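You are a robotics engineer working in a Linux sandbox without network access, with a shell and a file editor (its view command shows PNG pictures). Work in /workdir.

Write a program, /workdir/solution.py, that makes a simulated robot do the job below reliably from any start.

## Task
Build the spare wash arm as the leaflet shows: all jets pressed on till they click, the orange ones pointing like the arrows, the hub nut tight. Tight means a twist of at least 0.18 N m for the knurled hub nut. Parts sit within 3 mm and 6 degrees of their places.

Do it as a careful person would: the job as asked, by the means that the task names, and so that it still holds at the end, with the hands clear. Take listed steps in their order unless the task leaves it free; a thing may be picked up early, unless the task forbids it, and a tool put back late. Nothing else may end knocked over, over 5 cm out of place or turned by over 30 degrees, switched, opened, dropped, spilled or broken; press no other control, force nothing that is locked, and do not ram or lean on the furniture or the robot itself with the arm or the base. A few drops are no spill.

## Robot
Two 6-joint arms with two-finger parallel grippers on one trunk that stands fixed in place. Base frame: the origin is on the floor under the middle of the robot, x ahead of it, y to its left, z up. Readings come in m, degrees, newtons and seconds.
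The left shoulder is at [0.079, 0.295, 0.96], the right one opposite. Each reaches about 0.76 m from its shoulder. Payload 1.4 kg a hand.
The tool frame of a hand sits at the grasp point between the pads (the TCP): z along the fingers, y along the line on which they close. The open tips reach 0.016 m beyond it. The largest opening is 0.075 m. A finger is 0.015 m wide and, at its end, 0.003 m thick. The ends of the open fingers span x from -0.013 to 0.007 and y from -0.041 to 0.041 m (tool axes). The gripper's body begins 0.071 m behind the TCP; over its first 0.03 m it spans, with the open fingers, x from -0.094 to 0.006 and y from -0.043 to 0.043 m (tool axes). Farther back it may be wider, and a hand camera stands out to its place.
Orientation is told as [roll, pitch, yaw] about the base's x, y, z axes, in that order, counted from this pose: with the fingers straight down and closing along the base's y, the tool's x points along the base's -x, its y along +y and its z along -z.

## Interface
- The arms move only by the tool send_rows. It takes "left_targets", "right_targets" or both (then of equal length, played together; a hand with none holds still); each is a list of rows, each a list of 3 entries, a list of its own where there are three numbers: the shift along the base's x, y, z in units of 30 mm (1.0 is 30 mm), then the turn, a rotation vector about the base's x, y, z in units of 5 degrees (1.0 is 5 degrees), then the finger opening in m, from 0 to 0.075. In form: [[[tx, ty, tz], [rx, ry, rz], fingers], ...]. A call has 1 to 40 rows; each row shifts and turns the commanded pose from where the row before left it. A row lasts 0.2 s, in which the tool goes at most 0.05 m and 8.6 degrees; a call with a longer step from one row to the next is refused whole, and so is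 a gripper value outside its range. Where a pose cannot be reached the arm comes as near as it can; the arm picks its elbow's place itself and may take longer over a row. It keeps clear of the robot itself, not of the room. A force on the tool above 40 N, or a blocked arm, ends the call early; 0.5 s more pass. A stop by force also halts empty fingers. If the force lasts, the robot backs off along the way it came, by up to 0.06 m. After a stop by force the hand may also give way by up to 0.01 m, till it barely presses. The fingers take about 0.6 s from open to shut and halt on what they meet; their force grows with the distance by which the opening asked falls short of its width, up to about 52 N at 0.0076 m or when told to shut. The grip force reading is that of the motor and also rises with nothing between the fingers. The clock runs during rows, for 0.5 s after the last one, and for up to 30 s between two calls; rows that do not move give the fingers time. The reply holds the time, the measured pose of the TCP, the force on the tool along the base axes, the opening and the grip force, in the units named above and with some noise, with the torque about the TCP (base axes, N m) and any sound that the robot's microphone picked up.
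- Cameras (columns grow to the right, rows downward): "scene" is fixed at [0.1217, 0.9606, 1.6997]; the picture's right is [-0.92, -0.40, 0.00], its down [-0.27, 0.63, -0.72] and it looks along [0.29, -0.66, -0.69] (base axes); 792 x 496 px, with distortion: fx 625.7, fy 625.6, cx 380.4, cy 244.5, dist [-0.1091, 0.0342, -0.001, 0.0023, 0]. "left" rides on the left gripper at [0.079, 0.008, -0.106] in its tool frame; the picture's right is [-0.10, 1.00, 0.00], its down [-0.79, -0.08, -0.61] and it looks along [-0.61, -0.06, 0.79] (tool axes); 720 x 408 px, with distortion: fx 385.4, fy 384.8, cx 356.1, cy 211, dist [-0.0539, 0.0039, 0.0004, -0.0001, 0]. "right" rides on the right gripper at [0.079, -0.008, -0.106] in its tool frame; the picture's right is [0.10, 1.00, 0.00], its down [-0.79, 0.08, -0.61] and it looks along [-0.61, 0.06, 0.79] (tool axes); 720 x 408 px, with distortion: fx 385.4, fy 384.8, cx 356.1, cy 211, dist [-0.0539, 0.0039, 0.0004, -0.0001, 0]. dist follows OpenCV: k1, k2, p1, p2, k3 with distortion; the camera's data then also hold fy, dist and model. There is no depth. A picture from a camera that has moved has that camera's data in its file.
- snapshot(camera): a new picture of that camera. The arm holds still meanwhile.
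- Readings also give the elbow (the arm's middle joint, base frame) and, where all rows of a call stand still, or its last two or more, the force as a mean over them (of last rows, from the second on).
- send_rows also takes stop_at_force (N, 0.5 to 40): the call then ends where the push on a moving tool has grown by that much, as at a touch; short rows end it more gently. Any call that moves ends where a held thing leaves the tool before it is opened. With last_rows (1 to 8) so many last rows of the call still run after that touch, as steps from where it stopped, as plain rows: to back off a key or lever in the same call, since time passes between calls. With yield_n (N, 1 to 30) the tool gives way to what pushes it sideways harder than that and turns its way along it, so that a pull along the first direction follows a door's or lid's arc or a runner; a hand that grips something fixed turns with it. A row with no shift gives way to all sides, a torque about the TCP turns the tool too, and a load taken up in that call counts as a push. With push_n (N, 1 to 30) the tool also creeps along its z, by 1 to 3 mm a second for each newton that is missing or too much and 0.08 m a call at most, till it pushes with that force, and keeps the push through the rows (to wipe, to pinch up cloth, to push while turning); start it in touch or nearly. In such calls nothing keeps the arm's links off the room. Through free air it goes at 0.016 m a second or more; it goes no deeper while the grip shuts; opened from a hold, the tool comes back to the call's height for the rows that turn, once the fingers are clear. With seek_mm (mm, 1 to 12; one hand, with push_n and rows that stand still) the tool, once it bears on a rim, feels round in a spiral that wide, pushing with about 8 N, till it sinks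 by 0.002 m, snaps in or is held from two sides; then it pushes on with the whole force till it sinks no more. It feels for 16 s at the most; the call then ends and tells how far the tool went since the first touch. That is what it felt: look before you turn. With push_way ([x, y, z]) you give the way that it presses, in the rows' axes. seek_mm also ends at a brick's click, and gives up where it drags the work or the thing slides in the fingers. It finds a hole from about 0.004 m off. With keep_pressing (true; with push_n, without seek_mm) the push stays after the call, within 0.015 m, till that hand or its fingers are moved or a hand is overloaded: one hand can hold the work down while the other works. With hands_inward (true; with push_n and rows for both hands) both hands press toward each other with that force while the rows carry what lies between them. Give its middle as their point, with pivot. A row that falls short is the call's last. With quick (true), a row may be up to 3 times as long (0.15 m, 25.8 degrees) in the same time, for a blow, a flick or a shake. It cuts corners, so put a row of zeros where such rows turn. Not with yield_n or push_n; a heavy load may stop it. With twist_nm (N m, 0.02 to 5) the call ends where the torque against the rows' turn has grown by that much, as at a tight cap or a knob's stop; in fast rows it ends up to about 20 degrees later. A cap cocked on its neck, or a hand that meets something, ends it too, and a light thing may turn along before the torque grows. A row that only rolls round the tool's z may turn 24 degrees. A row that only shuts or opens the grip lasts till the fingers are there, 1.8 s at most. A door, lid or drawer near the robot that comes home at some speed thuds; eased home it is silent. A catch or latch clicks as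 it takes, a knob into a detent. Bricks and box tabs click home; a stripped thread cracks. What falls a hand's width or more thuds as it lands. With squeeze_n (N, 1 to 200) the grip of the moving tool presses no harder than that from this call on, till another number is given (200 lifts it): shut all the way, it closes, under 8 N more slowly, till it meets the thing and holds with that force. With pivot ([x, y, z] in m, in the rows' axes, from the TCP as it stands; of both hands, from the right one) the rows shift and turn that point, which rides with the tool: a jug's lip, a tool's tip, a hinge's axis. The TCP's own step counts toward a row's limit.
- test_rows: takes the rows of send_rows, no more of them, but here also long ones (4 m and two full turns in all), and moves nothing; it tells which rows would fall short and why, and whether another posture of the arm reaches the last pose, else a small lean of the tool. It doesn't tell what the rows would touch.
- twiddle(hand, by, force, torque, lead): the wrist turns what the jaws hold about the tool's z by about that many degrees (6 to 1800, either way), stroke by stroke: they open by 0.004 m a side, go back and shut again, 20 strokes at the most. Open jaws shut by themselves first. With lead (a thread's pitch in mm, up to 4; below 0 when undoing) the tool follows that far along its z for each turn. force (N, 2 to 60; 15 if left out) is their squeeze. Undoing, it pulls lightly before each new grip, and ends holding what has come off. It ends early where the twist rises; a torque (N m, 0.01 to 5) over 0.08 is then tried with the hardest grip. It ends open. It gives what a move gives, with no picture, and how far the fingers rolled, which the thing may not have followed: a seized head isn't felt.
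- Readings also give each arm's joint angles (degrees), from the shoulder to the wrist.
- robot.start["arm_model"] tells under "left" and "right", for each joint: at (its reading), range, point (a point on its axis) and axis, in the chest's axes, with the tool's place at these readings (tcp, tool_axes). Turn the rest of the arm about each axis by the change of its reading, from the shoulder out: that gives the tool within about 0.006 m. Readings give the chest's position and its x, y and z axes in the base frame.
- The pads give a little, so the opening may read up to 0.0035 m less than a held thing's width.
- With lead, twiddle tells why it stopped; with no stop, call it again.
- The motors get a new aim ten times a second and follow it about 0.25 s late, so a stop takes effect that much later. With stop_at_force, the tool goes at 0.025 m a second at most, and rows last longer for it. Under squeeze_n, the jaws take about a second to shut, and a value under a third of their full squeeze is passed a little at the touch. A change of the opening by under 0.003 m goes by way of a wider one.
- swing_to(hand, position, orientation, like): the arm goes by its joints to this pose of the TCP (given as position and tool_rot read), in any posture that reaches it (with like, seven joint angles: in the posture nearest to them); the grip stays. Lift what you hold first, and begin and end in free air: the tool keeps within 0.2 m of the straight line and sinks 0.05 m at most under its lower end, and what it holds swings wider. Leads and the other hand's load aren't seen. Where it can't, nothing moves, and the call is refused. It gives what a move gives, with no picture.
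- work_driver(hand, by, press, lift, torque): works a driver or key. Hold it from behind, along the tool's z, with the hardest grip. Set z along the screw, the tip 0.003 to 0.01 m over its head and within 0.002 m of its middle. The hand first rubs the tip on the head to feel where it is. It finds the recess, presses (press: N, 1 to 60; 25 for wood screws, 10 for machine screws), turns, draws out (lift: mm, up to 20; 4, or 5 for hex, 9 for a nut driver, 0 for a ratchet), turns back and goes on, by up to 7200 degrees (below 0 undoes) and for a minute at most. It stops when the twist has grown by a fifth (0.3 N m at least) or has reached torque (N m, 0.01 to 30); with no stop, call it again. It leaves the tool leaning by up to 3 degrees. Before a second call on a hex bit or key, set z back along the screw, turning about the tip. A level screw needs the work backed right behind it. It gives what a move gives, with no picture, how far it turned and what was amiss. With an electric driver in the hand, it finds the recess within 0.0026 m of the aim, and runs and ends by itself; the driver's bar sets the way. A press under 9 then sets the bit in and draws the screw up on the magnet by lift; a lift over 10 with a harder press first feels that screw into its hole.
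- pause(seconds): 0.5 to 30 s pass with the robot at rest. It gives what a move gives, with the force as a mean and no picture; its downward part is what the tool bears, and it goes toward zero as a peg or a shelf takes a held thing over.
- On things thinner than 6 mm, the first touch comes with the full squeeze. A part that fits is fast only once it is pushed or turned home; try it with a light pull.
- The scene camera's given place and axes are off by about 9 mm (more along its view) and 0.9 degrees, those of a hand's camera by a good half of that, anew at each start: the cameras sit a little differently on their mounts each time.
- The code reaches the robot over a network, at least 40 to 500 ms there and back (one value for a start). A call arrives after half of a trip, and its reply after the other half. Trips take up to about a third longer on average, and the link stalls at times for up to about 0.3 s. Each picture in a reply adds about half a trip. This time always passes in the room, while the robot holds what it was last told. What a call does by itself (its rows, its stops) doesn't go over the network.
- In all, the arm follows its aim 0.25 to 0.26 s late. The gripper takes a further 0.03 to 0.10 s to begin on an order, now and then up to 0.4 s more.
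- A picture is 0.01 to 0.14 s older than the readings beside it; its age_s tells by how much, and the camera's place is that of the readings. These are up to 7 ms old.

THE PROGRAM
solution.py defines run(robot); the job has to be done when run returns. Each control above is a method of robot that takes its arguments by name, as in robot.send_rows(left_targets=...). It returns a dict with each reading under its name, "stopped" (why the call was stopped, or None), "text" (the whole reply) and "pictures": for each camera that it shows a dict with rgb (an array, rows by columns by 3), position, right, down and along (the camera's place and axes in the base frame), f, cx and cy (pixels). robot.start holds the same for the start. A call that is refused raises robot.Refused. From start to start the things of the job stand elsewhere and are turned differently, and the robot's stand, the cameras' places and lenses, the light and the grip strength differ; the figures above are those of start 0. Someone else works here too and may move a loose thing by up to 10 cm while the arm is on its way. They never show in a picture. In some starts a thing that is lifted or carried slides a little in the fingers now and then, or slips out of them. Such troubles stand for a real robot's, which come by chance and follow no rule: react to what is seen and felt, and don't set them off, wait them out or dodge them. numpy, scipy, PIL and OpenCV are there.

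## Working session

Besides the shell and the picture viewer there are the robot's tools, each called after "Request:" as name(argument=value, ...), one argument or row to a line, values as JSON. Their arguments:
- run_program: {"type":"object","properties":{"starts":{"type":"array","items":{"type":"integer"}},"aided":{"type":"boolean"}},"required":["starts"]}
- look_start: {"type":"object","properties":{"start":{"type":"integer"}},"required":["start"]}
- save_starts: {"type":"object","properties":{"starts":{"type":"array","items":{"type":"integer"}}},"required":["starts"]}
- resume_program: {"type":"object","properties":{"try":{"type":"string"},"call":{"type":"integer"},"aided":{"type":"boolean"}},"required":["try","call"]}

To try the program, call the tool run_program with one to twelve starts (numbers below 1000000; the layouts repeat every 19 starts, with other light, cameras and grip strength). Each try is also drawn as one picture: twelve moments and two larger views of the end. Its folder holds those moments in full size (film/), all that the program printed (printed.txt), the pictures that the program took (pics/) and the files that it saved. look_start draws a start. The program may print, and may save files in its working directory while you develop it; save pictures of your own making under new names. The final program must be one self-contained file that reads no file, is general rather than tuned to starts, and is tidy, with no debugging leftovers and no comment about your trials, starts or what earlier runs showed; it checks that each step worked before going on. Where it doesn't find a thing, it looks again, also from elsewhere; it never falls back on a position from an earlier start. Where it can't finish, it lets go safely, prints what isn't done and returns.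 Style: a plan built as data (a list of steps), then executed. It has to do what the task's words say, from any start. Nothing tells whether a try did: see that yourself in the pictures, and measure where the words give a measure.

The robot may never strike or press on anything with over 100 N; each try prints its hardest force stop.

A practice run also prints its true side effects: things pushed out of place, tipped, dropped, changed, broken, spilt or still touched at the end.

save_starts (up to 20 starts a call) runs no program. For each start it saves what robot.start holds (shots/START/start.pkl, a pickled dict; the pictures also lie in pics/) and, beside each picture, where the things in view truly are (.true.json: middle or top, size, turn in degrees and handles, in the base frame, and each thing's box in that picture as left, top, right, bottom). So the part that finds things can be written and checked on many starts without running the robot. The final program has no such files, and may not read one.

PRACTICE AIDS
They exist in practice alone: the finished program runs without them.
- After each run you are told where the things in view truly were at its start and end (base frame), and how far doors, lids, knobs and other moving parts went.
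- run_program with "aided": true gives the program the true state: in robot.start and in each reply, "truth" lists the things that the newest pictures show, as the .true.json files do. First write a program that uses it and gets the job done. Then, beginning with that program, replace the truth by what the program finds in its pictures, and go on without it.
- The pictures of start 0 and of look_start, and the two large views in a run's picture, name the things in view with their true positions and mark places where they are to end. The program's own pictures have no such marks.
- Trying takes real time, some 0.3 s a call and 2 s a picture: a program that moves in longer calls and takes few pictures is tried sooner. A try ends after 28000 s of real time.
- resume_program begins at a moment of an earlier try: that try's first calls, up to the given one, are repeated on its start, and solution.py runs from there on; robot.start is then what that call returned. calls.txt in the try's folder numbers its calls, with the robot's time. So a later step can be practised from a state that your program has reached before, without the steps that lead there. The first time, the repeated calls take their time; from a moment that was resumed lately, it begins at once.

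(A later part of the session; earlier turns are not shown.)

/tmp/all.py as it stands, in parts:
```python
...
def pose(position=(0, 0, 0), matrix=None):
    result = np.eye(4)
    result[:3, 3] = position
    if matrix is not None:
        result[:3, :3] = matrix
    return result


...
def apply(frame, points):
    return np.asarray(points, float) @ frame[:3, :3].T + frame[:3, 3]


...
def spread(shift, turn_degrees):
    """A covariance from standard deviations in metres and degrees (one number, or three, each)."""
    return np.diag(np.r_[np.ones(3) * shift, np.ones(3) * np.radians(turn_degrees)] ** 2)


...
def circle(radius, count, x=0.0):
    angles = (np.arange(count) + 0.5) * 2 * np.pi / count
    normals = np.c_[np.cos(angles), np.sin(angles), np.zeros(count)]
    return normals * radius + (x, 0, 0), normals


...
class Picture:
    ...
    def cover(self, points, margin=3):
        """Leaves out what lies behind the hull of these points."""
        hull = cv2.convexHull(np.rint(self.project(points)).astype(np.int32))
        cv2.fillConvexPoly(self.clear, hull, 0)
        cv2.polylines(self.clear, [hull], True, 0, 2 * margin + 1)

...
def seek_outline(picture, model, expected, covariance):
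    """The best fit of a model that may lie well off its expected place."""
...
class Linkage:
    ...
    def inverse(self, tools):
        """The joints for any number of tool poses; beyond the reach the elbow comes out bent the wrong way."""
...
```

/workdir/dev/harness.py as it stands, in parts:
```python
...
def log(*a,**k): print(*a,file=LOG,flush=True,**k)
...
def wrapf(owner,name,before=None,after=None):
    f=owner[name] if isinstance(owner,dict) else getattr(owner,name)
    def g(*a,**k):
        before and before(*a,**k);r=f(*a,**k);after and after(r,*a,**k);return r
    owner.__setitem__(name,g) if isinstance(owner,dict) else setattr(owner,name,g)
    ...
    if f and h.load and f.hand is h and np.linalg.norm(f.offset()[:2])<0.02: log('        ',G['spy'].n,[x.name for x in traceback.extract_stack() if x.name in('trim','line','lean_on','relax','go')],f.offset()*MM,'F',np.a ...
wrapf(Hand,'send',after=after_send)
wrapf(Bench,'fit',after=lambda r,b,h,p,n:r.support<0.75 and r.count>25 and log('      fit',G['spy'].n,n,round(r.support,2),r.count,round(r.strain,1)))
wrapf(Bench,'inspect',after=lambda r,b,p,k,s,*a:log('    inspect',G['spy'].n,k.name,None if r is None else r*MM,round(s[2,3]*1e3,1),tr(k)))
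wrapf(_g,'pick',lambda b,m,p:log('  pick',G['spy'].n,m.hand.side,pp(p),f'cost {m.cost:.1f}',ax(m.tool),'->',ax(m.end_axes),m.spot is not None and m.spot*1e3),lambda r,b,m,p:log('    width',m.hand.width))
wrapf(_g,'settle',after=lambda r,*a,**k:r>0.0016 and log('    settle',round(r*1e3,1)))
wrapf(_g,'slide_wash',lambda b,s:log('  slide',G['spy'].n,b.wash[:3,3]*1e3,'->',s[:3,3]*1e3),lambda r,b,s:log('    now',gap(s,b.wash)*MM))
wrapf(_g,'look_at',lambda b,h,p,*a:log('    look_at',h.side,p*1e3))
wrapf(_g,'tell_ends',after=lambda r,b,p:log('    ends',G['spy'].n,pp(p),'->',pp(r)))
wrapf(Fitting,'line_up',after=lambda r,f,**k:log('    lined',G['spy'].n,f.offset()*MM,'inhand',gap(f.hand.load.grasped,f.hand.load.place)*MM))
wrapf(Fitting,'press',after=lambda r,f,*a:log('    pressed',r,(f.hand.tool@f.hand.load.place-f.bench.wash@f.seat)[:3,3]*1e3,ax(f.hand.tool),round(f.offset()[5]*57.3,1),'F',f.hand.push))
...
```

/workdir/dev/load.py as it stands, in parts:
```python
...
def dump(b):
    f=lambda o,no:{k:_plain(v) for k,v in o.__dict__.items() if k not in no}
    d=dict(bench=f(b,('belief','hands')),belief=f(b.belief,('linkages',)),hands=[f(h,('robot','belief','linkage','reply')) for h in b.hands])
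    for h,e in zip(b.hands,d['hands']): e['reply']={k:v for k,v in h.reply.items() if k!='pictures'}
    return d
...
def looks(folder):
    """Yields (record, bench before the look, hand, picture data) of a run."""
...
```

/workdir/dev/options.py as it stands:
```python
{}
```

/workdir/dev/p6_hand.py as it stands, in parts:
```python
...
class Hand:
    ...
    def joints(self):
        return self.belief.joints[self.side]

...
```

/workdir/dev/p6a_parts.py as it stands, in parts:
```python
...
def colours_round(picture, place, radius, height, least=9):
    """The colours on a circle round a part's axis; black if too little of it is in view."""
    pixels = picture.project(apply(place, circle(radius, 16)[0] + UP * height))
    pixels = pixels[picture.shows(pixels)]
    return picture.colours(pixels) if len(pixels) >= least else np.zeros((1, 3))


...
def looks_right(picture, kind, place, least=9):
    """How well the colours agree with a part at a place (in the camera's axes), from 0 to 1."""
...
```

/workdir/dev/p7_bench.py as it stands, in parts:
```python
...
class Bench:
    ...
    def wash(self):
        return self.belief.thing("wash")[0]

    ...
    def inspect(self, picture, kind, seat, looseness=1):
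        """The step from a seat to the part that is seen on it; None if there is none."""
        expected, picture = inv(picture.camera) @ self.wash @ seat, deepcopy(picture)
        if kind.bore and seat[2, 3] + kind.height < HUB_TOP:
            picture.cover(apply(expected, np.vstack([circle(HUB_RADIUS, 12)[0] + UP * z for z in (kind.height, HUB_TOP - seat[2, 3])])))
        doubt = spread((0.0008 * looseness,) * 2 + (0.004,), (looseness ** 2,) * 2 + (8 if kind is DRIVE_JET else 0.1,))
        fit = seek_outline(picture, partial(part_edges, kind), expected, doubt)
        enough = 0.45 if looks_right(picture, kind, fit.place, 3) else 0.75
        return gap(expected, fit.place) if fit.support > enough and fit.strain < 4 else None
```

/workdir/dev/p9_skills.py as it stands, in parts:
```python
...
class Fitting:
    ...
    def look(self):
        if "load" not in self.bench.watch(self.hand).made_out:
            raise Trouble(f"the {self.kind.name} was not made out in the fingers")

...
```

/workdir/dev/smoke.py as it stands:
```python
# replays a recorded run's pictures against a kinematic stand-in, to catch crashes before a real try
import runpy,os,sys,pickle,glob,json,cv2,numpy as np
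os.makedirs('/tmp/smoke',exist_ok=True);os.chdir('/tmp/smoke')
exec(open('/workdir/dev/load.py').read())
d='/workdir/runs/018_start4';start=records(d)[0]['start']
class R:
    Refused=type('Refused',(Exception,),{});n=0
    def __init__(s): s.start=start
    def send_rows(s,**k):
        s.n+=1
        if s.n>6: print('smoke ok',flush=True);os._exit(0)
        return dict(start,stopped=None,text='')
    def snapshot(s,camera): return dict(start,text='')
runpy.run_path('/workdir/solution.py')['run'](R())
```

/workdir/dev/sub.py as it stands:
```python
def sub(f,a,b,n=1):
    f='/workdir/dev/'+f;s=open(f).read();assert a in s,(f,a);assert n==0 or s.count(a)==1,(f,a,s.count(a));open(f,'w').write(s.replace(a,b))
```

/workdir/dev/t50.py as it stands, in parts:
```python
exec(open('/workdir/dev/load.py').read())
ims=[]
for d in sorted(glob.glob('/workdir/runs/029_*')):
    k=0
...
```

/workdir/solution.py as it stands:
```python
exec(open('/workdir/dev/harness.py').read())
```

```bash
cd /workdir/runs; grep -B60 "TROUBLE 403 " 029_start202/log.txt | cut -c1-150;  grep -B50 "TROUBLE 267 " 029_start193/log.txt | cut -c1-150; cat ../dev/p5_belief.py
```

```text
         348 ['line'] [ -1.52   1.71  52.83   0.67  -0.01 109.91] F [-0.8 -0.5 -0.3]
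      look 349 [ -0.77   2.03  52.41   0.43  -0.05 109.75] true ['[1.0 0.0 83] y-68 T0']
         350 ['trim'] [ -0.45   0.74  45.31  -0.3    0.53 108.86] F [-1.4 -1.7 -0.7]
         351 ['trim'] [ -0.56   0.52  43.53  -0.5    0.71 108.65] F [-1.9 -1.9 -0.2]
      look 352 [ -0.99   0.89  42.94  -0.21   0.56 108.81] true ['[2.0 -2.0 74] y-69 T1']
         353 ['trim'] [ -0.14   0.35  39.99  -0.75   0.56 108.87] F [-1.8 -1.3 -0.5]
    lined 353 [ -0.14   0.35  39.99  -0.75   0.56 108.87] inhand [ 2.56  0.87 -1.41  0.24 -1.21  0.  ]
         354 ['trim'] [ -1.04   1.04  35.17  -0.8    0.67 108.74] F [-3.2 -2.6  0.2]
         355 ['trim'] [ -1.18   1.81  35.06  -0.63   0.43 108.95] F [-2.4 -2.3  0.9]
         356 ['trim'] [ -2.02   2.21  34.6   -0.59   0.64 108.55] F [-2.8 -1.3 -0.1]
         357 ['trim'] [ -1.96   2.2   34.78  -0.62   0.57 108.91] F [-1.1 -0.7 -0.5]
         358 ['trim'] [ -2.08   2.27  34.69  -0.62   0.59 108.83] F [-1.1 -1.6 -0.4]
         359 ['trim'] [ -2.02   2.28  34.64  -0.77   0.53 109.2 ] F [-0.2 -0.5  0.3]
         360 ['trim'] [ -1.96   2.11  34.6   -0.87   0.6  109.05] F [-1.5 -2.2 -0.8]
         361 ['trim'] [ -1.82   2.41  34.57  -1.05   0.47 109.29] F [-1.1 -2.2 -0.8]
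         362 ['line'] [ -0.72   0.99  51.55   0.24   0.02 109.96] F [ 0.4 -0.9 -0.3]
      look 363 [  0.05   0.49  51.43  -0.    -0.03 109.86] true ['[0.0 0.0 83] y-68 T1']
         364 ['trim'] [  0.02   0.2   48.98  -0.17   0.2  109.36] F [-3.8 -3.1 -0.1]
         365 ['trim'] [ -0.58   0.38  43.64  -0.48   0.48 108.92] F [-1.8 -2.1  0. ]
      look 366 [ -0.7    0.17  43.19  -0.1    0.4  109.03] true ['[0.0 0.0 75] y-69 T1']
    lined 366 [ -0.7    0.17  43.19  -0.1    0.4  109.03] inhand [ 2.54  0.86 -1.43  0.27 -1.26  0.  ]
         367 ['trim'] [ -2.1    2.    36.7   -0.04   0.3  109.15] F [ 0.1 -1.5  0. ]
         368 ['trim'] [ -0.6    0.72  33.97  -0.8    0.34 109.34] F [0.6 0.3 0.4]
         369 ['lean_on'] [ -0.8    0.91  32.98  -0.79   0.34 109.34] F [-0.3 -1.   0.5]
         370 ['trim'] [ -0.99   1.2   31.53  -0.78   0.28 109.55] F [ 0.8 -0.3  0.4]
         371 ['trim'] [ -0.54   0.79  32.11  -1.08   0.25 109.92] F [-0.1 -0.1 -0.5]
         372 ['lean_on'] [ -0.91   1.23  31.45  -0.81   0.19 109.89] F [ 1.6  1.8 -0.2]
         373 ['trim'] [ -0.4    0.59  31.47  -1.06   0.3  109.74] F [-1.5 -0.7 -0.6]
         374 ['lean_on'] [ -0.74   0.99  31.44  -0.93   0.27 109.68] F [0.2 0.3 0.5]
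         375 ['line'] [  0.98   1.01  50.53  -0.05   0.09 109.78] F [ 1.3  0.2 -0.6]
      look 376 [  1.04   1.07  50.01  -0.31   0.02 109.85] true ['[1.0 -1.0 81] y-68 T1']
         377 ['trim'] [ -0.47   0.89  49.59  -0.37   0.79 108.47] F [-1.9 -0.7  0.2]
         378 ['trim'] [ -0.25   0.29  44.42  -0.99   1.09 108.08] F [-3.2 -2.8 -0.3]
      look 379 [  0.02  -0.16  44.73  -1.25   1.1  108.16] true ['[0.0 -3.0 76] y-70 T2']
    lined 379 [  0.02  -0.16  44.73  -1.25   1.1  108.16] inhand [ 2.22  0.77 -1.17  0.11 -0.94  0.  ]
         380 ['trim'] [ -1.86   2.09  34.6   -1.25   1.13 107.9 ] F [-2.5 -2.3  0.9]
         381 ['trim'] [ -0.91   1.7   35.6   -1.58   1.02 107.99] F [2.3 0.7 0. ]
         382 ['trim'] [ -1.31   2.07  35.09  -1.59   0.97 108.41] F [-1.5 -1.1  0.3]
         383 ['trim'] [ -1.03   1.65  35.49  -1.68   1.1  108.  ] F [-0.5 -1.6  0.8]
         384 ['trim'] [ -1.28   2.31  34.64  -1.74   0.93 108.51] F [-1.  -0.2  0.5]
         385 ['trim'] [ -1.21   1.79  34.67  -1.89   1.16 108.02] F [-0.3 -1.1  0. ]
         386 ['trim'] [ -1.08   1.46  34.84  -1.97   1.3  107.63] F [-0.4 -0.8  0.3]
         387 ['trim'] [ -1.44   2.03  34.33  -2.01   1.19 108.11] F [-1.8  0.4  0.2]
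         388 ['line'] [ -2.74   1.73  54.26   0.93  -0.21 109.79] F [2.1 1.8 0.8]
      look 389 [ -1.98   1.66  53.8    0.86  -0.48 109.68] true ['[0.0 2.0 85] y-68 T0']
         390 ['trim'] [ -1.77   1.82  48.51   0.35  -0.55 110.03] F [-0.1 -0.5  0.1]
         391 ['trim'] [ -2.33   2.15  43.92   0.29  -0.39 109.73] F [-0.3  1.1  1. ]
      look 392 [ -2.57   2.71  43.62   0.57  -0.35 109.8 ] true ['[0.0 2.0 75] y-68 T0']
         393 ['trim'] [ -1.1    1.44  42.69  -0.01  -0.35 109.99] F [-1.1 -1.5  0.5]
         394 ['trim'] [ -1.09   1.15  41.42  -0.2   -0.19 109.78] F [-2.5 -0.7 -0.5]
         395 ['trim'] [ -0.5    0.44  41.71  -0.43  -0.14 109.82] F [ 0.8 -0.3 -0.9]
    lined 395 [ -0.5    0.44  41.71  -0.43  -0.14 109.82] inhand [ 2.51  0.86 -1.39  0.19 -1.23  0.  ]
         396 ['trim'] [ -1.03   1.02  35.73  -0.6   -0.07 109.76] F [-0.6 -0.5  0.5]
         397 ['trim'] [ -0.61   0.92  35.24  -0.91  -0.12 109.87] F [-2.  -2.   0.4]
         398 ['lean_on'] [ -1.44   1.9   34.99  -0.53  -0.22 109.86] F [-2.1 -1.3  1.3]
         399 ['trim'] [ -1.5    1.65  35.07  -0.76  -0.04 109.65] F [-1.1 -2.3 -0.4]
         400 ['trim'] [ -2.     1.69  34.93  -0.82   0.15 109.48] F [ 2.3  0.9 -0.3]
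         401 ['trim'] [ -2.25   1.71  34.56  -1.02   0.25 109.51] F [2.2 1.4 0.2]
         402 ['trim'] [ -1.84   1.62  34.2   -1.29   0.21 109.55] F [0.5 0.8 1.1]
         403 ['trim'] [ -1.89   1.43  33.03  -1.5    0.3  109.64] F [-1.   0.3 -0.3]
  TROUBLE 403 the bearing collar did not go on
         221 ['trim'] [-4.59 -2.71 15.69  1.   -0.76  0.5 ] F [-2.8 -0.3  0.2]
         222 ['trim'] [-4.6  -2.31 15.22  1.41 -0.85  0.25] F [0.9 0.3 0.5]
         223 ['trim'] [-4.81 -1.75 16.64  1.77 -0.85  0.6 ] F [-0.4  0.   1. ]
    lined 223 [-4.81 -1.75 16.64  1.77 -0.85  0.6 ] inhand [-0.51 -0.    0.73 -0.    0.41 -1.47]
         224 ['trim'] [-4.42 -1.91  7.89  1.83 -1.33  0.64] F [0.7 0.5 0.7]
         225 ['trim'] [-4.78 -1.62  6.42  2.08 -1.53  0.39] F [-4.4 -0.5 -0.3]
         226 ['trim'] [-5.28 -1.17  6.62  2.26 -1.53  0.59] F [ 1.4 -0.3  2.9]
         227 ['trim'] [-2.77 -1.21  6.61  2.38 -1.96  0.51] F [-4.2 -2.1  0.2]
         228 ['trim'] [-4.78 -1.7   6.07  2.38 -1.54  1.16] F [-1.7 -0.5  2.1]
         229 ['trim'] [-4.27 -2.17  6.64  2.48 -1.72  0.5 ] F [ 1.3 -0.2  1. ]
         230 ['trim'] [-3.76 -1.94  7.18  2.78 -1.82  0.24] F [ 0.  -0.8 -0.7]
         231 ['trim'] [-3.65 -2.16  6.5   2.98 -1.91  0.19] F [-5.2 -0.7 -0.6]
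         232 ['line'] [-2.86 -1.63 26.12 -0.01  0.78  0.61] F [ 2.9  0.5 -0.2]
      look 233 [-2.87 -0.7  25.36  0.03  0.73  0.4 ] true ['[173.0 -4.0 51] y1 T1']
         234 ['trim'] [-5.09 -1.22 24.09 -0.07  0.99  0.21] F [-0.9 -0.7  0.1]
         235 ['trim'] [-5.12 -1.81 14.24 -0.05  0.22 -0.1 ] F [-1.3 -0.7  0.7]
      look 236 [-5.42 -1.84 14.57 -0.06  0.31  0.03] true ['[172.0 -2.0 40] y1 T0']
         237 ['trim'] [-2.28 -2.3  16.24  0.2  -0.29  0.34] F [1.5 0.8 0.3]
         238 ['trim'] [-3.99 -2.08 15.72  0.41  0.1   0.86] F [-1.9 -1.4  0.4]
         239 ['trim'] [-3.44 -1.57 14.73  0.71 -0.15  0.63] F [-3.7 -0.1  0.4]
         240 ['trim'] [-3.72 -1.67 18.61  0.72 -0.24  0.24] F [-3.7 -0.7 -0.4]
         241 ['trim'] [-5.11 -2.73 16.85  0.65  0.05  0.44] F [-0.6 -0.6  0.2]
    lined 241 [-5.11 -2.73 16.85  0.65  0.05  0.44] inhand [-0.48  0.02  0.73 -0.    0.42 -1.49]
         242 ['trim'] [-3.72 -2.23  6.68  1.21 -0.64  0.42] F [1.8 0.4 3.5]
         243 ['trim'] [-3.82 -1.89  6.23  1.6  -0.83  0.23] F [-3.3 -1.   1.2]
         244 ['trim'] [-4.54 -1.53  6.64  1.88 -0.83  0.34] F [2.2 0.  1.8]
         245 ['trim'] [-3.67 -1.74  6.01  2.26 -1.12  0.72] F [-1.9 -0.6  1.3]
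         246 ['trim'] [-3.89 -1.48  6.43  2.48 -1.02  0.23] F [ 0.3 -0.6  0.4]
         247 ['trim'] [-3.28 -1.94  6.05  2.75 -1.21  0.61] F [-3.5 -1.4  1.3]
         248 ['trim'] [-3.69 -1.2   6.18  3.06 -1.2   0.38] F [-0.9  0.2  1.9]
         249 ['trim'] [-3.6  -1.68  6.08  3.15 -1.2   0.54] F [-0.5  0.1  2.5]
         250 ['line'] [-2.15 -2.99 22.92 -0.09  0.47  0.18] F [-0.5  0.5 -0.2]
      look 251 [-2.46 -1.58 22.97 -0.03  0.48  0.09] true ['[175.0 -5.0 48] y1 T0']
         252 ['trim'] [-3.43 -0.97 19.18  0.16  0.68  0.67] F [-3.1 -0.8  0.6]
         253 ['trim'] [-2.42 -0.89 11.14  0.34 -0.02  0.51] F [ 0.9 -1.2  0.4]
      look 254 [-1.99 -0.98 10.31  0.31 -0.08  0.58] true ['[176.0 -5.0 36] y1 T0']
         255 ['trim'] [-1.71 -0.71 10.61  0.4  -0.17  0.29] F [-1.1 -0.8  0.4]
         256 ['trim'] [-3.98 -2.03 13.74  0.38  0.34  0.74] F [2.6 0.1 0.3]
         257 ['trim'] [-1.28 -0.97 14.97  0.8  -0.3   0.3 ] F [-0.8  0.1 -0.7]
         258 ['trim'] [-1.67 -1.18 12.42  0.88 -0.37  0.72] F [-4.5 -1.4 -0.7]
         259 ['trim'] [-1.87 -0.61 11.83  1.08 -0.37  0.24] F [0.9 0.2 0.4]
    lined 259 [-1.87 -0.61 11.83  1.08 -0.37  0.24] inhand [-0.48  0.01  0.72 -0.01  0.4  -1.58]
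         260 ['trim'] [-2.52 -2.19  6.24  1.09 -0.47  0.14] F [ 1.5 -0.5  1.8]
         261 ['trim'] [-2.04 -1.54  5.5   1.45 -0.66  0.39] F [-4.  -0.8  0.3]
         262 ['trim'] [-2.   -1.38  5.04  1.74 -0.85  0.72] F [-2.5 -0.5  0.7]
         263 ['trim'] [-0.87 -0.55  5.83  1.97 -1.07  0.12] F [-4.  -0.9 -0.1]
         264 ['lean_on'] [-2.63 -1.72  7.87  1.97 -0.75  0.13] F [-1.7 -1.   0.2]
         265 ['trim'] [-2.35 -1.45  5.28  2.14 -1.14  0.43] F [-5.  -0.7  0.9]
         266 ['trim'] [-1.92 -1.04  8.5   2.44 -1.27  0.46] F [ 0.6 -0.4 -0.5]
         267 ['trim'] [-2.3  -1.04  6.13  2.61 -1.34  1.02] F [-2.4 -1.1  0. ]
  TROUBLE 267 the drive jet did not go on


# ---------------------------------------------------------------- where the hands, the board and the wash arm truly are

class Belief:
    """A Kalman filter over the errors of both arms' readings and the places of the board and the wash arm.

    An arm's numbers: joint offsets, backlash, sag under its weight, joint errors that fade as it moves on,
    and a last small step of the tool.
    """

    SLOTS = {"left": np.arange(0, 27), "right": np.arange(27, 54), "board": np.arange(54, 58), "wash": np.array([58, 59, 56, 60])}
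    ARM_GUESS = np.radians([0] * 6 + [-0.17, -0.04, 0, 0, -0.08, -0.04] + [-0.5, 0, -0.4] + [0] * 12)
    ARM_DOUBT = np.r_[np.radians([1.8] * 6 + [0.07] * 6 + [0.4] * 3 + [0.07] * 6), [0.001] * 3, np.radians([0.3] * 3)]
    FADING, BACKLASH, PIXEL_TRUST = np.arange(15, 21), np.radians(0.17), 0.1

    def __init__(self, linkages):
        self.linkages = linkages
        self.mean = np.r_[self.ARM_GUESS, self.ARM_GUESS, np.zeros(7)]
        self.covariance = np.diag(np.r_[self.ARM_DOUBT, self.ARM_DOUBT, np.zeros(7)] ** 2)
        self.joints = {side: linkage.rest for side, linkage in linkages.items()}
        self.play = {side: np.zeros(6) for side in linkages}

    def moved(self, side, joints):
        change = joints - self.joints[side]
        self.joints[side], self.play[side] = joints, np.clip(self.play[side] + change / self.BACKLASH, -1, 1)
        kept, slots = np.exp(-np.abs(change).max() / np.radians(10)), self.SLOTS[side][self.FADING]
        self.mean[slots] *= kept
        self.covariance[slots] *= kept
        self.covariance[:, slots] *= kept
        self.covariance[slots, slots] += (1 - kept ** 2) * self.ARM_DOUBT[self.FADING] ** 2

    def joint_errors(self, side, joints, play):
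        """The matrix that turns an arm's numbers into its joints' errors."""
        tool, twists = self.linkages[side].forward(joints)
        levers = tool[2, :3] @ twists[:3] / 0.3
        return np.hstack([np.eye(6), np.diag(play), np.diag(levers)[:, 1:4], np.eye(6)])

    def tool(self, side, mean=None):
        """The tool's true pose, and its step for a change of each number."""
        numbers = (self.mean if mean is None else mean)[self.SLOTS[side]]
        errors = self.joint_errors(side, self.joints[side], self.play[side])
        tool, twists = self.linkages[side].forward(self.joints[side] + errors @ numbers[:21])
        slopes = np.zeros((6, len(self.mean)))
        slopes[:, self.SLOTS[side]] = np.hstack([twists @ errors, np.eye(6)])
        return tool @ nudge(numbers[21:]), slopes

    def true_joints(self, side, tools):
        return self.linkages[side].inverse(tools @ inv(nudge(self.mean[self.SLOTS[side][21:]])))

    def tool_at(self, side, true_joints):
        return self.linkages[side].forward(true_joints)[0] @ nudge(self.mean[self.SLOTS[side][21:]])

    def offsets(self, side):
        """How far the joints truly stand beyond their readings, about."""
        return self.joint_errors(side, self.joints[side], np.zeros(6)) @ self.mean[self.SLOTS[side][:21]]

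    def readings_for(self, side, tools):
        """The joint readings along a path of true tool poses that starts where the arm stands."""
        numbers, before, play, path = self.mean[self.SLOTS[side][:21]], self.joints[side], self.play[side], []
        for true in self.true_joints(side, np.array(tools)):
            joints = true - self.joint_errors(side, true, play) @ numbers
            play = np.clip(play + (joints - before) / (2 * self.BACKLASH), -1, 1)
            before = true - self.joint_errors(side, joints, play) @ numbers
            path.append(before)

    def thing(self, name, mean=None):
        """The pose of the board or the wash arm, and its step for a change of each number."""
        place = flat_pose(*(self.mean if mean is None else mean)[self.SLOTS[name]])
        slopes = np.zeros((6, len(self.mean)))
        slopes[:3, self.SLOTS[name][:3]], slopes[5, self.SLOTS[name][3]] = place[:3, :3].T, 1
        return place, slopes

    def put(self, name, x, y, yaw):
        self.mean[self.SLOTS[name][[0, 1, 3]]] = x, y, yaw

    def loosen(self, name, shift, turn_degrees, height=0.0):
        slots = self.SLOTS[name]
        self.covariance[slots, slots] += np.array([shift, shift, height, np.radians(turn_degrees)]) ** 2

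    def expect(self, side, mount, name, mean=None):
        """Where a hand's camera should see a thing, and that place's step for a change of each number."""
        (tool, tool_slopes), (thing, thing_slopes) = self.tool(side, mean), self.thing(name, mean)
        return inv(tool @ mount) @ thing, thing_slopes - carry_spread(inv(tool) @ thing) @ tool_slopes

    def learn(self, side, mount, name, fit):
        information, mean = self.PIXEL_TRUST * fit.information, self.mean
        for _ in range(3):
            place, slopes = self.expect(side, mount, name, mean)
            gain = self.covariance @ slopes.T @ np.linalg.inv(np.eye(6) + information @ slopes @ self.covariance @ slopes.T)
            mean = self.mean + gain @ (information @ (gap(place, fit.place) + slopes @ (mean - self.mean)) + self.PIXEL_TRUST * fit.tug)
        covariance = self.covariance - gain @ information @ slopes @ self.covariance
        self.mean, self.covariance = mean, (covariance + covariance.T) / 2
```

```bash
cd /workdir/dev; cat > t51.py <<'EOF'
exec(open('/workdir/dev/load.py').read())
# support for present / absent rings
def raw(b,p,kind,seat):
    expected,p=inv(p.camera)@b.wash@seat,deepcopy(p)
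    if kind.bore and seat[2, 3] + kind.height < HUB_TOP:
        p.cover(apply(expected, np.vstack([circle(HUB_RADIUS, 12)[0] + UP * z for z in (kind.height, HUB_TOP - seat[2, 3])])))
    fit=seek_outline(p,partial(part_edges,kind),expected,spread((0.0008,)*2+(0.004,),(1,1,.1)))
    face=colours_round(p,fit.place,(kind.radius+kind.bore)/2,kind.height,3)
    return fit.support,fit.strain,fit.count,looks_right(p,kind,fit.place,3),np.median(face,0),gap(expected,fit.place)[2]*1e3
order=[SLIP_RING,COLLAR,SEAL,NUT];H=np.cumsum([DECK]+[k.height for k in order]);out=[]
for d in sorted(glob.glob('/workdir/runs/029_*')):
    for r,get in looks(d):
        if 'put_on' not in r['caller']: continue
        b,h=get();kind,seat=b.mounted[-1]
        if not kind.bore: continue
        p=b.look(h);i=order.index(kind)
        a=raw(b,p,kind,seat);out.append((kind.name,1,d[-3:],r['n'])+a)
        if i<3:
            for up in (0,0.008): out.append((order[i+1].name,0,d[-3:],r['n'])+raw(b,p,order[i+1],pose(UP*(H[i+1]+up))))
for o in sorted(out,key=lambda o:(o[0],o[1],o[4])): print(o[0],o[1],o[2],o[3],'sup %.2f strain %.1f n %d lr %d'%o[4:8],o[8].round(),round(o[9],1))
EOF
python t51.py
```

```text
bearing collar 0 201 364 sup 0.22 strain 0.5 n 68 lr 1 [45. 44. 44.] -1.6
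bearing collar 0 196 297 sup 0.23 strain 0.8 n 72 lr 1 [86. 89. 89.] 1.4
bearing collar 0 197 367 sup 0.24 strain 3.4 n 72 lr 1 [138. 139. 127.] 7.5
bearing collar 0 202 309 sup 0.24 strain 2.1 n 72 lr 0 [191. 185. 165.] -6.3
bearing collar 0 202 309 sup 0.24 strain 1.1 n 72 lr 1 [94. 97. 92.] 0.4
bearing collar 0 199 242 sup 0.25 strain 0.4 n 59 lr 1 [156. 159. 154.] 0.7
bearing collar 0 201 364 sup 0.25 strain 0.4 n 68 lr 1 [45. 42. 46.] -1.6
bearing collar 0 197 367 sup 0.25 strain 1.5 n 72 lr 1 [126. 129. 121.] 3.0
bearing collar 0 199 242 sup 0.26 strain 0.5 n 70 lr 1 [81. 91. 98.] 0.5
bearing collar 0 198 313 sup 0.27 strain 0.4 n 60 lr 1 [69. 71. 66.] 0.8
bearing collar 0 192 333 sup 0.27 strain 0.4 n 58 lr 0 [124. 122. 115.] -0.4
bearing collar 0 193 343 sup 0.28 strain 0.5 n 62 lr 1 [120. 123. 126.] 1.8
bearing collar 0 192 333 sup 0.28 strain 0.9 n 59 lr 0 [91. 97. 96.] 0.4
bearing collar 0 191 428 sup 0.29 strain 0.7 n 65 lr 1 [156. 153. 142.] -0.8
bearing collar 0 198 313 sup 0.30 strain 0.7 n 58 lr 1 [99. 92. 76.] 2.0
bearing collar 0 193 343 sup 0.30 strain 0.8 n 58 lr 1 [127. 125. 122.] 2.4
bearing collar 0 196 297 sup 0.30 strain 0.5 n 59 lr 0 [188. 179. 167.] -1.3
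bearing collar 0 191 428 sup 0.31 strain 1.8 n 63 lr 1 [161. 155. 144.] 6.2
bearing collar 0 195 306 sup 0.34 strain 0.3 n 69 lr 1 [91. 95. 93.] 0.8
bearing collar 0 190 367 sup 0.35 strain 0.5 n 72 lr 1 [104. 119. 127.] 1.3
bearing collar 0 200 243 sup 0.37 strain 0.9 n 62 lr 0 [157. 154. 143.] 2.7
bearing collar 0 190 367 sup 0.39 strain 1.2 n 61 lr 0 [164. 164. 166.] 1.5
bearing collar 0 200 243 sup 0.39 strain 0.8 n 70 lr 1 [78. 83. 86.] -0.5
bearing collar 0 195 306 sup 0.40 strain 0.5 n 59 lr 0 [193. 191. 180.] -0.2
bearing collar 1 202 439 sup 0.61 strain 1.1 n 55 lr 1 [28. 28. 24.] -0.9
bearing collar 1 192 382 sup 0.67 strain 1.1 n 58 lr 1 [24. 27. 32.] -0.5
bearing collar 1 191 463 sup 0.71 strain 0.8 n 59 lr 1 [55. 59. 63.] -1.4
bearing collar 1 197 392 sup 0.76 strain 1.1 n 61 lr 1 [52. 57. 59.] -1.6
bearing collar 1 201 387 sup 0.77 strain 0.9 n 59 lr 1 [59. 55. 55.] -1.6
bearing collar 1 193 376 sup 0.78 strain 1.3 n 61 lr 1 [55. 58. 65.] -1.4
bearing collar 1 195 330 sup 0.82 strain 0.8 n 59 lr 1 [28. 33. 38.] -1.7
bearing collar 1 190 392 sup 0.83 strain 1.2 n 58 lr 1 [37. 43. 50.] -1.6
bearing collar 1 199 267 sup 0.86 strain 0.7 n 59 lr 1 [21. 24. 28.] -1.2
bearing collar 1 196 365 sup 0.88 strain 1.1 n 61 lr 1 [30. 33. 36.] -1.9
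bearing collar 1 198 339 sup 0.90 strain 0.5 n 41 lr 1 [25. 23. 21.] -0.5
bearing collar 1 200 267 sup 0.90 strain 0.7 n 60 lr 1 [30. 33. 35.] -1.7
hub nut 0 202 469 sup 0.09 strain 2.2 n 156 lr 0 [82. 89. 69.] -7.7
hub nut 0 195 356 sup 0.14 strain 2.8 n 150 lr 0 [ 95. 119.  94.] -8.2
hub nut 0 195 356 sup 0.15 strain 0.5 n 151 lr 0 [ 95. 119.  94.] -1.3
hub nut 0 191 490 sup 0.15 strain 0.8 n 160 lr 0 [81. 85. 67.] -2.6
hub nut 0 201 415 sup 0.15 strain 1.0 n 155 lr 0 [103. 106.  80.] -3.3
hub nut 0 201 415 sup 0.16 strain 2.8 n 155 lr 0 [104. 107.  81.] -10.8
hub nut 0 199 316 sup 0.17 strain 2.5 n 159 lr 0 [46. 52. 41.] -9.7
hub nut 0 200 294 sup 0.17 strain 2.5 n 160 lr 0 [58. 49. 45.] -9.7
hub nut 0 198 365 sup 0.18 strain 2.5 n 159 lr 0 [47. 47. 32.] -9.9
hub nut 0 196 393 sup 0.18 strain 2.7 n 160 lr 0 [72. 31. 30.] -10.3
hub nut 0 198 365 sup 0.18 strain 0.6 n 159 lr 0 [46. 46. 31.] -2.5
hub nut 0 202 469 sup 0.19 strain 3.9 n 156 lr 0 [94. 32. 25.] -15.1
hub nut 0 193 406 sup 0.19 strain 0.9 n 151 lr 0 [40. 53. 39.] -1.1
hub nut 0 193 406 sup 0.19 strain 2.9 n 151 lr 0 [50. 51. 46.] -11.4
hub nut 0 190 434 sup 0.20 strain 2.5 n 160 lr 0 [75. 55. 49.] -9.5
hub nut 0 190 434 sup 0.21 strain 0.6 n 160 lr 0 [71. 54. 48.] -2.3
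hub nut 0 191 490 sup 0.23 strain 0.6 n 160 lr 0 [74. 64. 55.] -2.5
hub nut 0 200 294 sup 0.24 strain 2.5 n 160 lr 0 [108.  30.  25.] -9.2
hub nut 0 196 393 sup 0.25 strain 3.6 n 160 lr 0 [147.  33.  25.] -13.7
hub nut 0 197 432 sup 0.25 strain 2.5 n 159 lr 0 [73. 65. 57.] -9.9
hub nut 0 192 413 sup 0.26 strain 0.8 n 158 lr 0 [82. 90. 79.] -2.4
hub nut 0 197 432 sup 0.26 strain 0.7 n 159 lr 0 [73. 65. 58.] -2.3
hub nut 0 192 413 sup 0.26 strain 2.6 n 158 lr 0 [82. 91. 79.] -9.6
hub nut 0 199 316 sup 0.32 strain 4.8 n 160 lr 0 [78. 25. 21.] -16.3
hub nut 1 199 384 sup 0.71 strain 0.7 n 158 lr 1 [188. 146.  63.] -0.7
hub nut 1 190 456 sup 0.72 strain 0.5 n 160 lr 1 [227. 199.  56.] -0.2
hub nut 1 195 379 sup 0.74 strain 0.7 n 160 lr 1 [222. 192.  46.] 0.5
hub nut 1 196 426 sup 0.75 strain 0.9 n 161 lr 1 [222. 185.  45.] 0.0
hub nut 1 193 429 sup 0.78 strain 0.3 n 160 lr 1 [255. 238.  76.] 0.4
hub nut 1 200 332 sup 0.78 strain 0.5 n 160 lr 1 [200. 172.  42.] 0.4
hub nut 1 191 520 sup 0.80 strain 0.4 n 160 lr 1 [228. 204.  66.] 0.7
hub nut 1 192 442 sup 0.84 strain 0.4 n 159 lr 1 [241. 209.  55.] -0.4
hub nut 1 202 493 sup 0.85 strain 0.5 n 160 lr 1 [202. 169.  38.] 1.2
hub nut 1 198 388 sup 0.86 strain 0.6 n 160 lr 1 [217. 180.  37.] 0.5
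hub nut 1 197 458 sup 0.86 strain 0.4 n 159 lr 1 [208. 182.  51.] 1.3
hub nut 1 201 436 sup 0.90 strain 0.4 n 160 lr 1 [205. 154.  35.] 0.4
hub seal 0 197 392 sup 0.05 strain 1.6 n 53 lr 0 [36. 41. 43.] 5.5
hub seal 0 199 267 sup 0.06 strain 1.5 n 51 lr 0 [23. 27. 30.] 5.8
hub seal 0 195 330 sup 0.07 strain 1.4 n 50 lr 0 [18. 23. 24.] 5.3
hub seal 0 202 439 sup 0.07 strain 0.5 n 48 lr 0 [26. 25. 22.] 1.8
hub seal 0 190 392 sup 0.07 strain 0.8 n 48 lr 0 [21. 24. 30.] 3.2
hub seal 0 200 267 sup 0.07 strain 0.8 n 61 lr 0 [20. 22. 25.] -2.8
hub seal 0 198 339 sup 0.08 strain 0.7 n 60 lr 0 [21. 21. 21.] -2.7
hub seal 0 191 463 sup 0.09 strain 1.6 n 52 lr 0 [49. 51. 53.] 5.1
hub seal 0 192 382 sup 0.10 strain 0.3 n 48 lr 0 [37. 45. 49.] 1.0
hub seal 0 193 376 sup 0.10 strain 1.0 n 61 lr 0 [49. 51. 56.] -3.4
hub seal 0 195 330 sup 0.11 strain 0.4 n 54 lr 0 [24. 28. 31.] 1.0
hub seal 0 198 339 sup 0.12 strain 2.7 n 76 lr 0 [28. 27. 24.] -10.9
hub seal 0 193 376 sup 0.13 strain 1.7 n 60 lr 0 [50. 51. 56.] -2.0
hub seal 0 196 365 sup 0.14 strain 1.3 n 60 lr 0 [24. 25. 28.] -4.1
hub seal 0 201 387 sup 0.17 strain 0.6 n 59 lr 0 [38. 36. 36.] 2.1
hub seal 0 201 387 sup 0.18 strain 2.4 n 56 lr 0 [36. 34. 32.] 8.8
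hub seal 0 197 392 sup 0.18 strain 1.3 n 68 lr 0 [39. 45. 42.] 4.4
hub seal 0 202 439 sup 0.18 strain 2.0 n 65 lr 0 [24. 23. 20.] -7.7
hub seal 0 196 365 sup 0.19 strain 1.4 n 64 lr 0 [23. 25. 27.] -4.8
hub seal 0 191 463 sup 0.19 strain 1.0 n 68 lr 0 [49. 51. 52.] 3.3
hub seal 0 199 267 sup 0.21 strain 1.4 n 63 lr 0 [17. 25. 31.] -5.0
hub seal 0 190 392 sup 0.22 strain 1.7 n 64 lr 0 [33. 34. 39.] -6.6
hub seal 0 200 267 sup 0.22 strain 1.5 n 64 lr 0 [27. 31. 31.] -5.4
hub seal 0 192 382 sup 0.24 strain 1.9 n 64 lr 0 [32. 39. 45.] -7.3
hub seal 1 200 294 sup 0.79 strain 0.7 n 48 lr 1 [115.  19.  14.] 0.7
hub seal 1 191 490 sup 0.81 strain 0.7 n 49 lr 1 [175.  47.  39.] 0.8
hub seal 1 197 432 sup 0.85 strain 0.3 n 48 lr 1 [166.  43.  34.] 0.1
hub seal 1 192 413 sup 0.85 strain 0.5 n 48 lr 1 [173.  39.  33.] 0.3
hub seal 1 198 365 sup 0.86 strain 0.4 n 49 lr 1 [147.  28.  18.] 0.3
hub seal 1 202 469 sup 0.87 strain 0.6 n 48 lr 1 [120.  15.  10.] 0.3
hub seal 1 190 434 sup 0.88 strain 0.4 n 49 lr 1 [168.  39.  34.] 1.1
hub seal 1 199 316 sup 0.91 strain 0.4 n 48 lr 1 [116.  22.  17.] 0.4
hub seal 1 195 356 sup 0.93 strain 0.6 n 48 lr 1 [72. 10.  7.] 0.4
hub seal 1 201 415 sup 0.93 strain 1.2 n 49 lr 1 [84.  8.  5.] 0.0
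hub seal 1 193 406 sup 0.94 strain 0.5 n 49 lr 1 [88.  9.  6.] 0.1
hub seal 1 196 393 sup 0.96 strain 0.4 n 49 lr 1 [138.  25.  20.] 0.7
slip ring 1 191 428 sup 0.76 strain 0.5 n 77 lr 1 [246. 244. 238.] -0.0
slip ring 1 197 367 sup 0.78 strain 0.4 n 74 lr 1 [234. 235. 227.] 0.2
slip ring 1 192 333 sup 0.78 strain 0.3 n 79 lr 1 [227. 223. 217.] 0.2
slip ring 1 193 343 sup 0.80 strain 0.6 n 78 lr 1 [237. 229. 224.] 0.2
slip ring 1 198 313 sup 0.82 strain 0.6 n 77 lr 1 [209. 197. 171.] -0.7
slip ring 1 201 364 sup 0.83 strain 0.8 n 75 lr 0 [109.  94.  82.] -0.2
slip ring 1 195 306 sup 0.85 strain 0.7 n 77 lr 1 [205. 204. 193.] -0.2
slip ring 1 202 309 sup 0.86 strain 0.3 n 74 lr 1 [188. 182. 162.] 0.2
slip ring 1 199 242 sup 0.87 strain 0.5 n 76 lr 1 [168. 172. 167.] -0.6
slip ring 1 200 243 sup 0.88 strain 0.7 n 77 lr 1 [206. 201. 190.] -0.8
slip ring 1 190 367 sup 0.90 strain 0.4 n 76 lr 1 [218. 215. 211.] -0.2
slip ring 1 196 297 sup 0.91 strain 0.7 n 75 lr 1 [191. 181. 170.] -0.7
```

```bash
cd /workdir/dev; cat > e2.py <<'EOF'
from sub import sub
sub('p7_bench.py','enough = 0.45 if looks_right(picture, kind, fit.place, 3) else 0.75','enough = 0.5 if looks_right(picture, kind, fit.place, 3) else 0.58')
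sub('harness.py','''wrapf(Hand,'send',after=after_send)
''','''wrapf(Hand,'send',after=after_send)
JL=open('joints.pkl','wb')
def b_send(h,aims,**k): G['js']=dict(side=h.side,before=h.joints.copy(),aim0=h.linkage.inverse(h.aim),aims=h.linkage.inverse(np.array(aims)),opt=k,caller=[x.name for x in traceback.extract_stack() if x.name not in('g','<lambda>','b_send')][-4:],load=h.load and h.load.kind.name)
def a_send(r,h,aims,**k):
    pickle.dump(dict(G['js'],n=G['spy'].n,whole=r,after=h.joints.copy(),F=h.reply[h.side+'_ft_force'],T=h.reply[h.side+'_wrist_torque'],target=G.pop('target',None)),JL);JL.flush()
    if 'stroke' in G['js']['caller'] or 'wind_up' in G['js']['caller']: log('      st',G['spy'].n,G['js']['caller'][-1],'push',h.push,'twist',h.twist,'roll',round(np.degrees(h.joints[5]),1),'aim',round(np.degrees(h.linkage.inverse(h.aim)[5]),1))
wrapf(Hand,'send',b_send,a_send)
wrapf(Hand,'lead',lambda h,path,free=True:G.update(target=(np.array(path[-1]),free)))
''')
EOF
python e2.py; python smoke.py
```

```text
smoke ok
```

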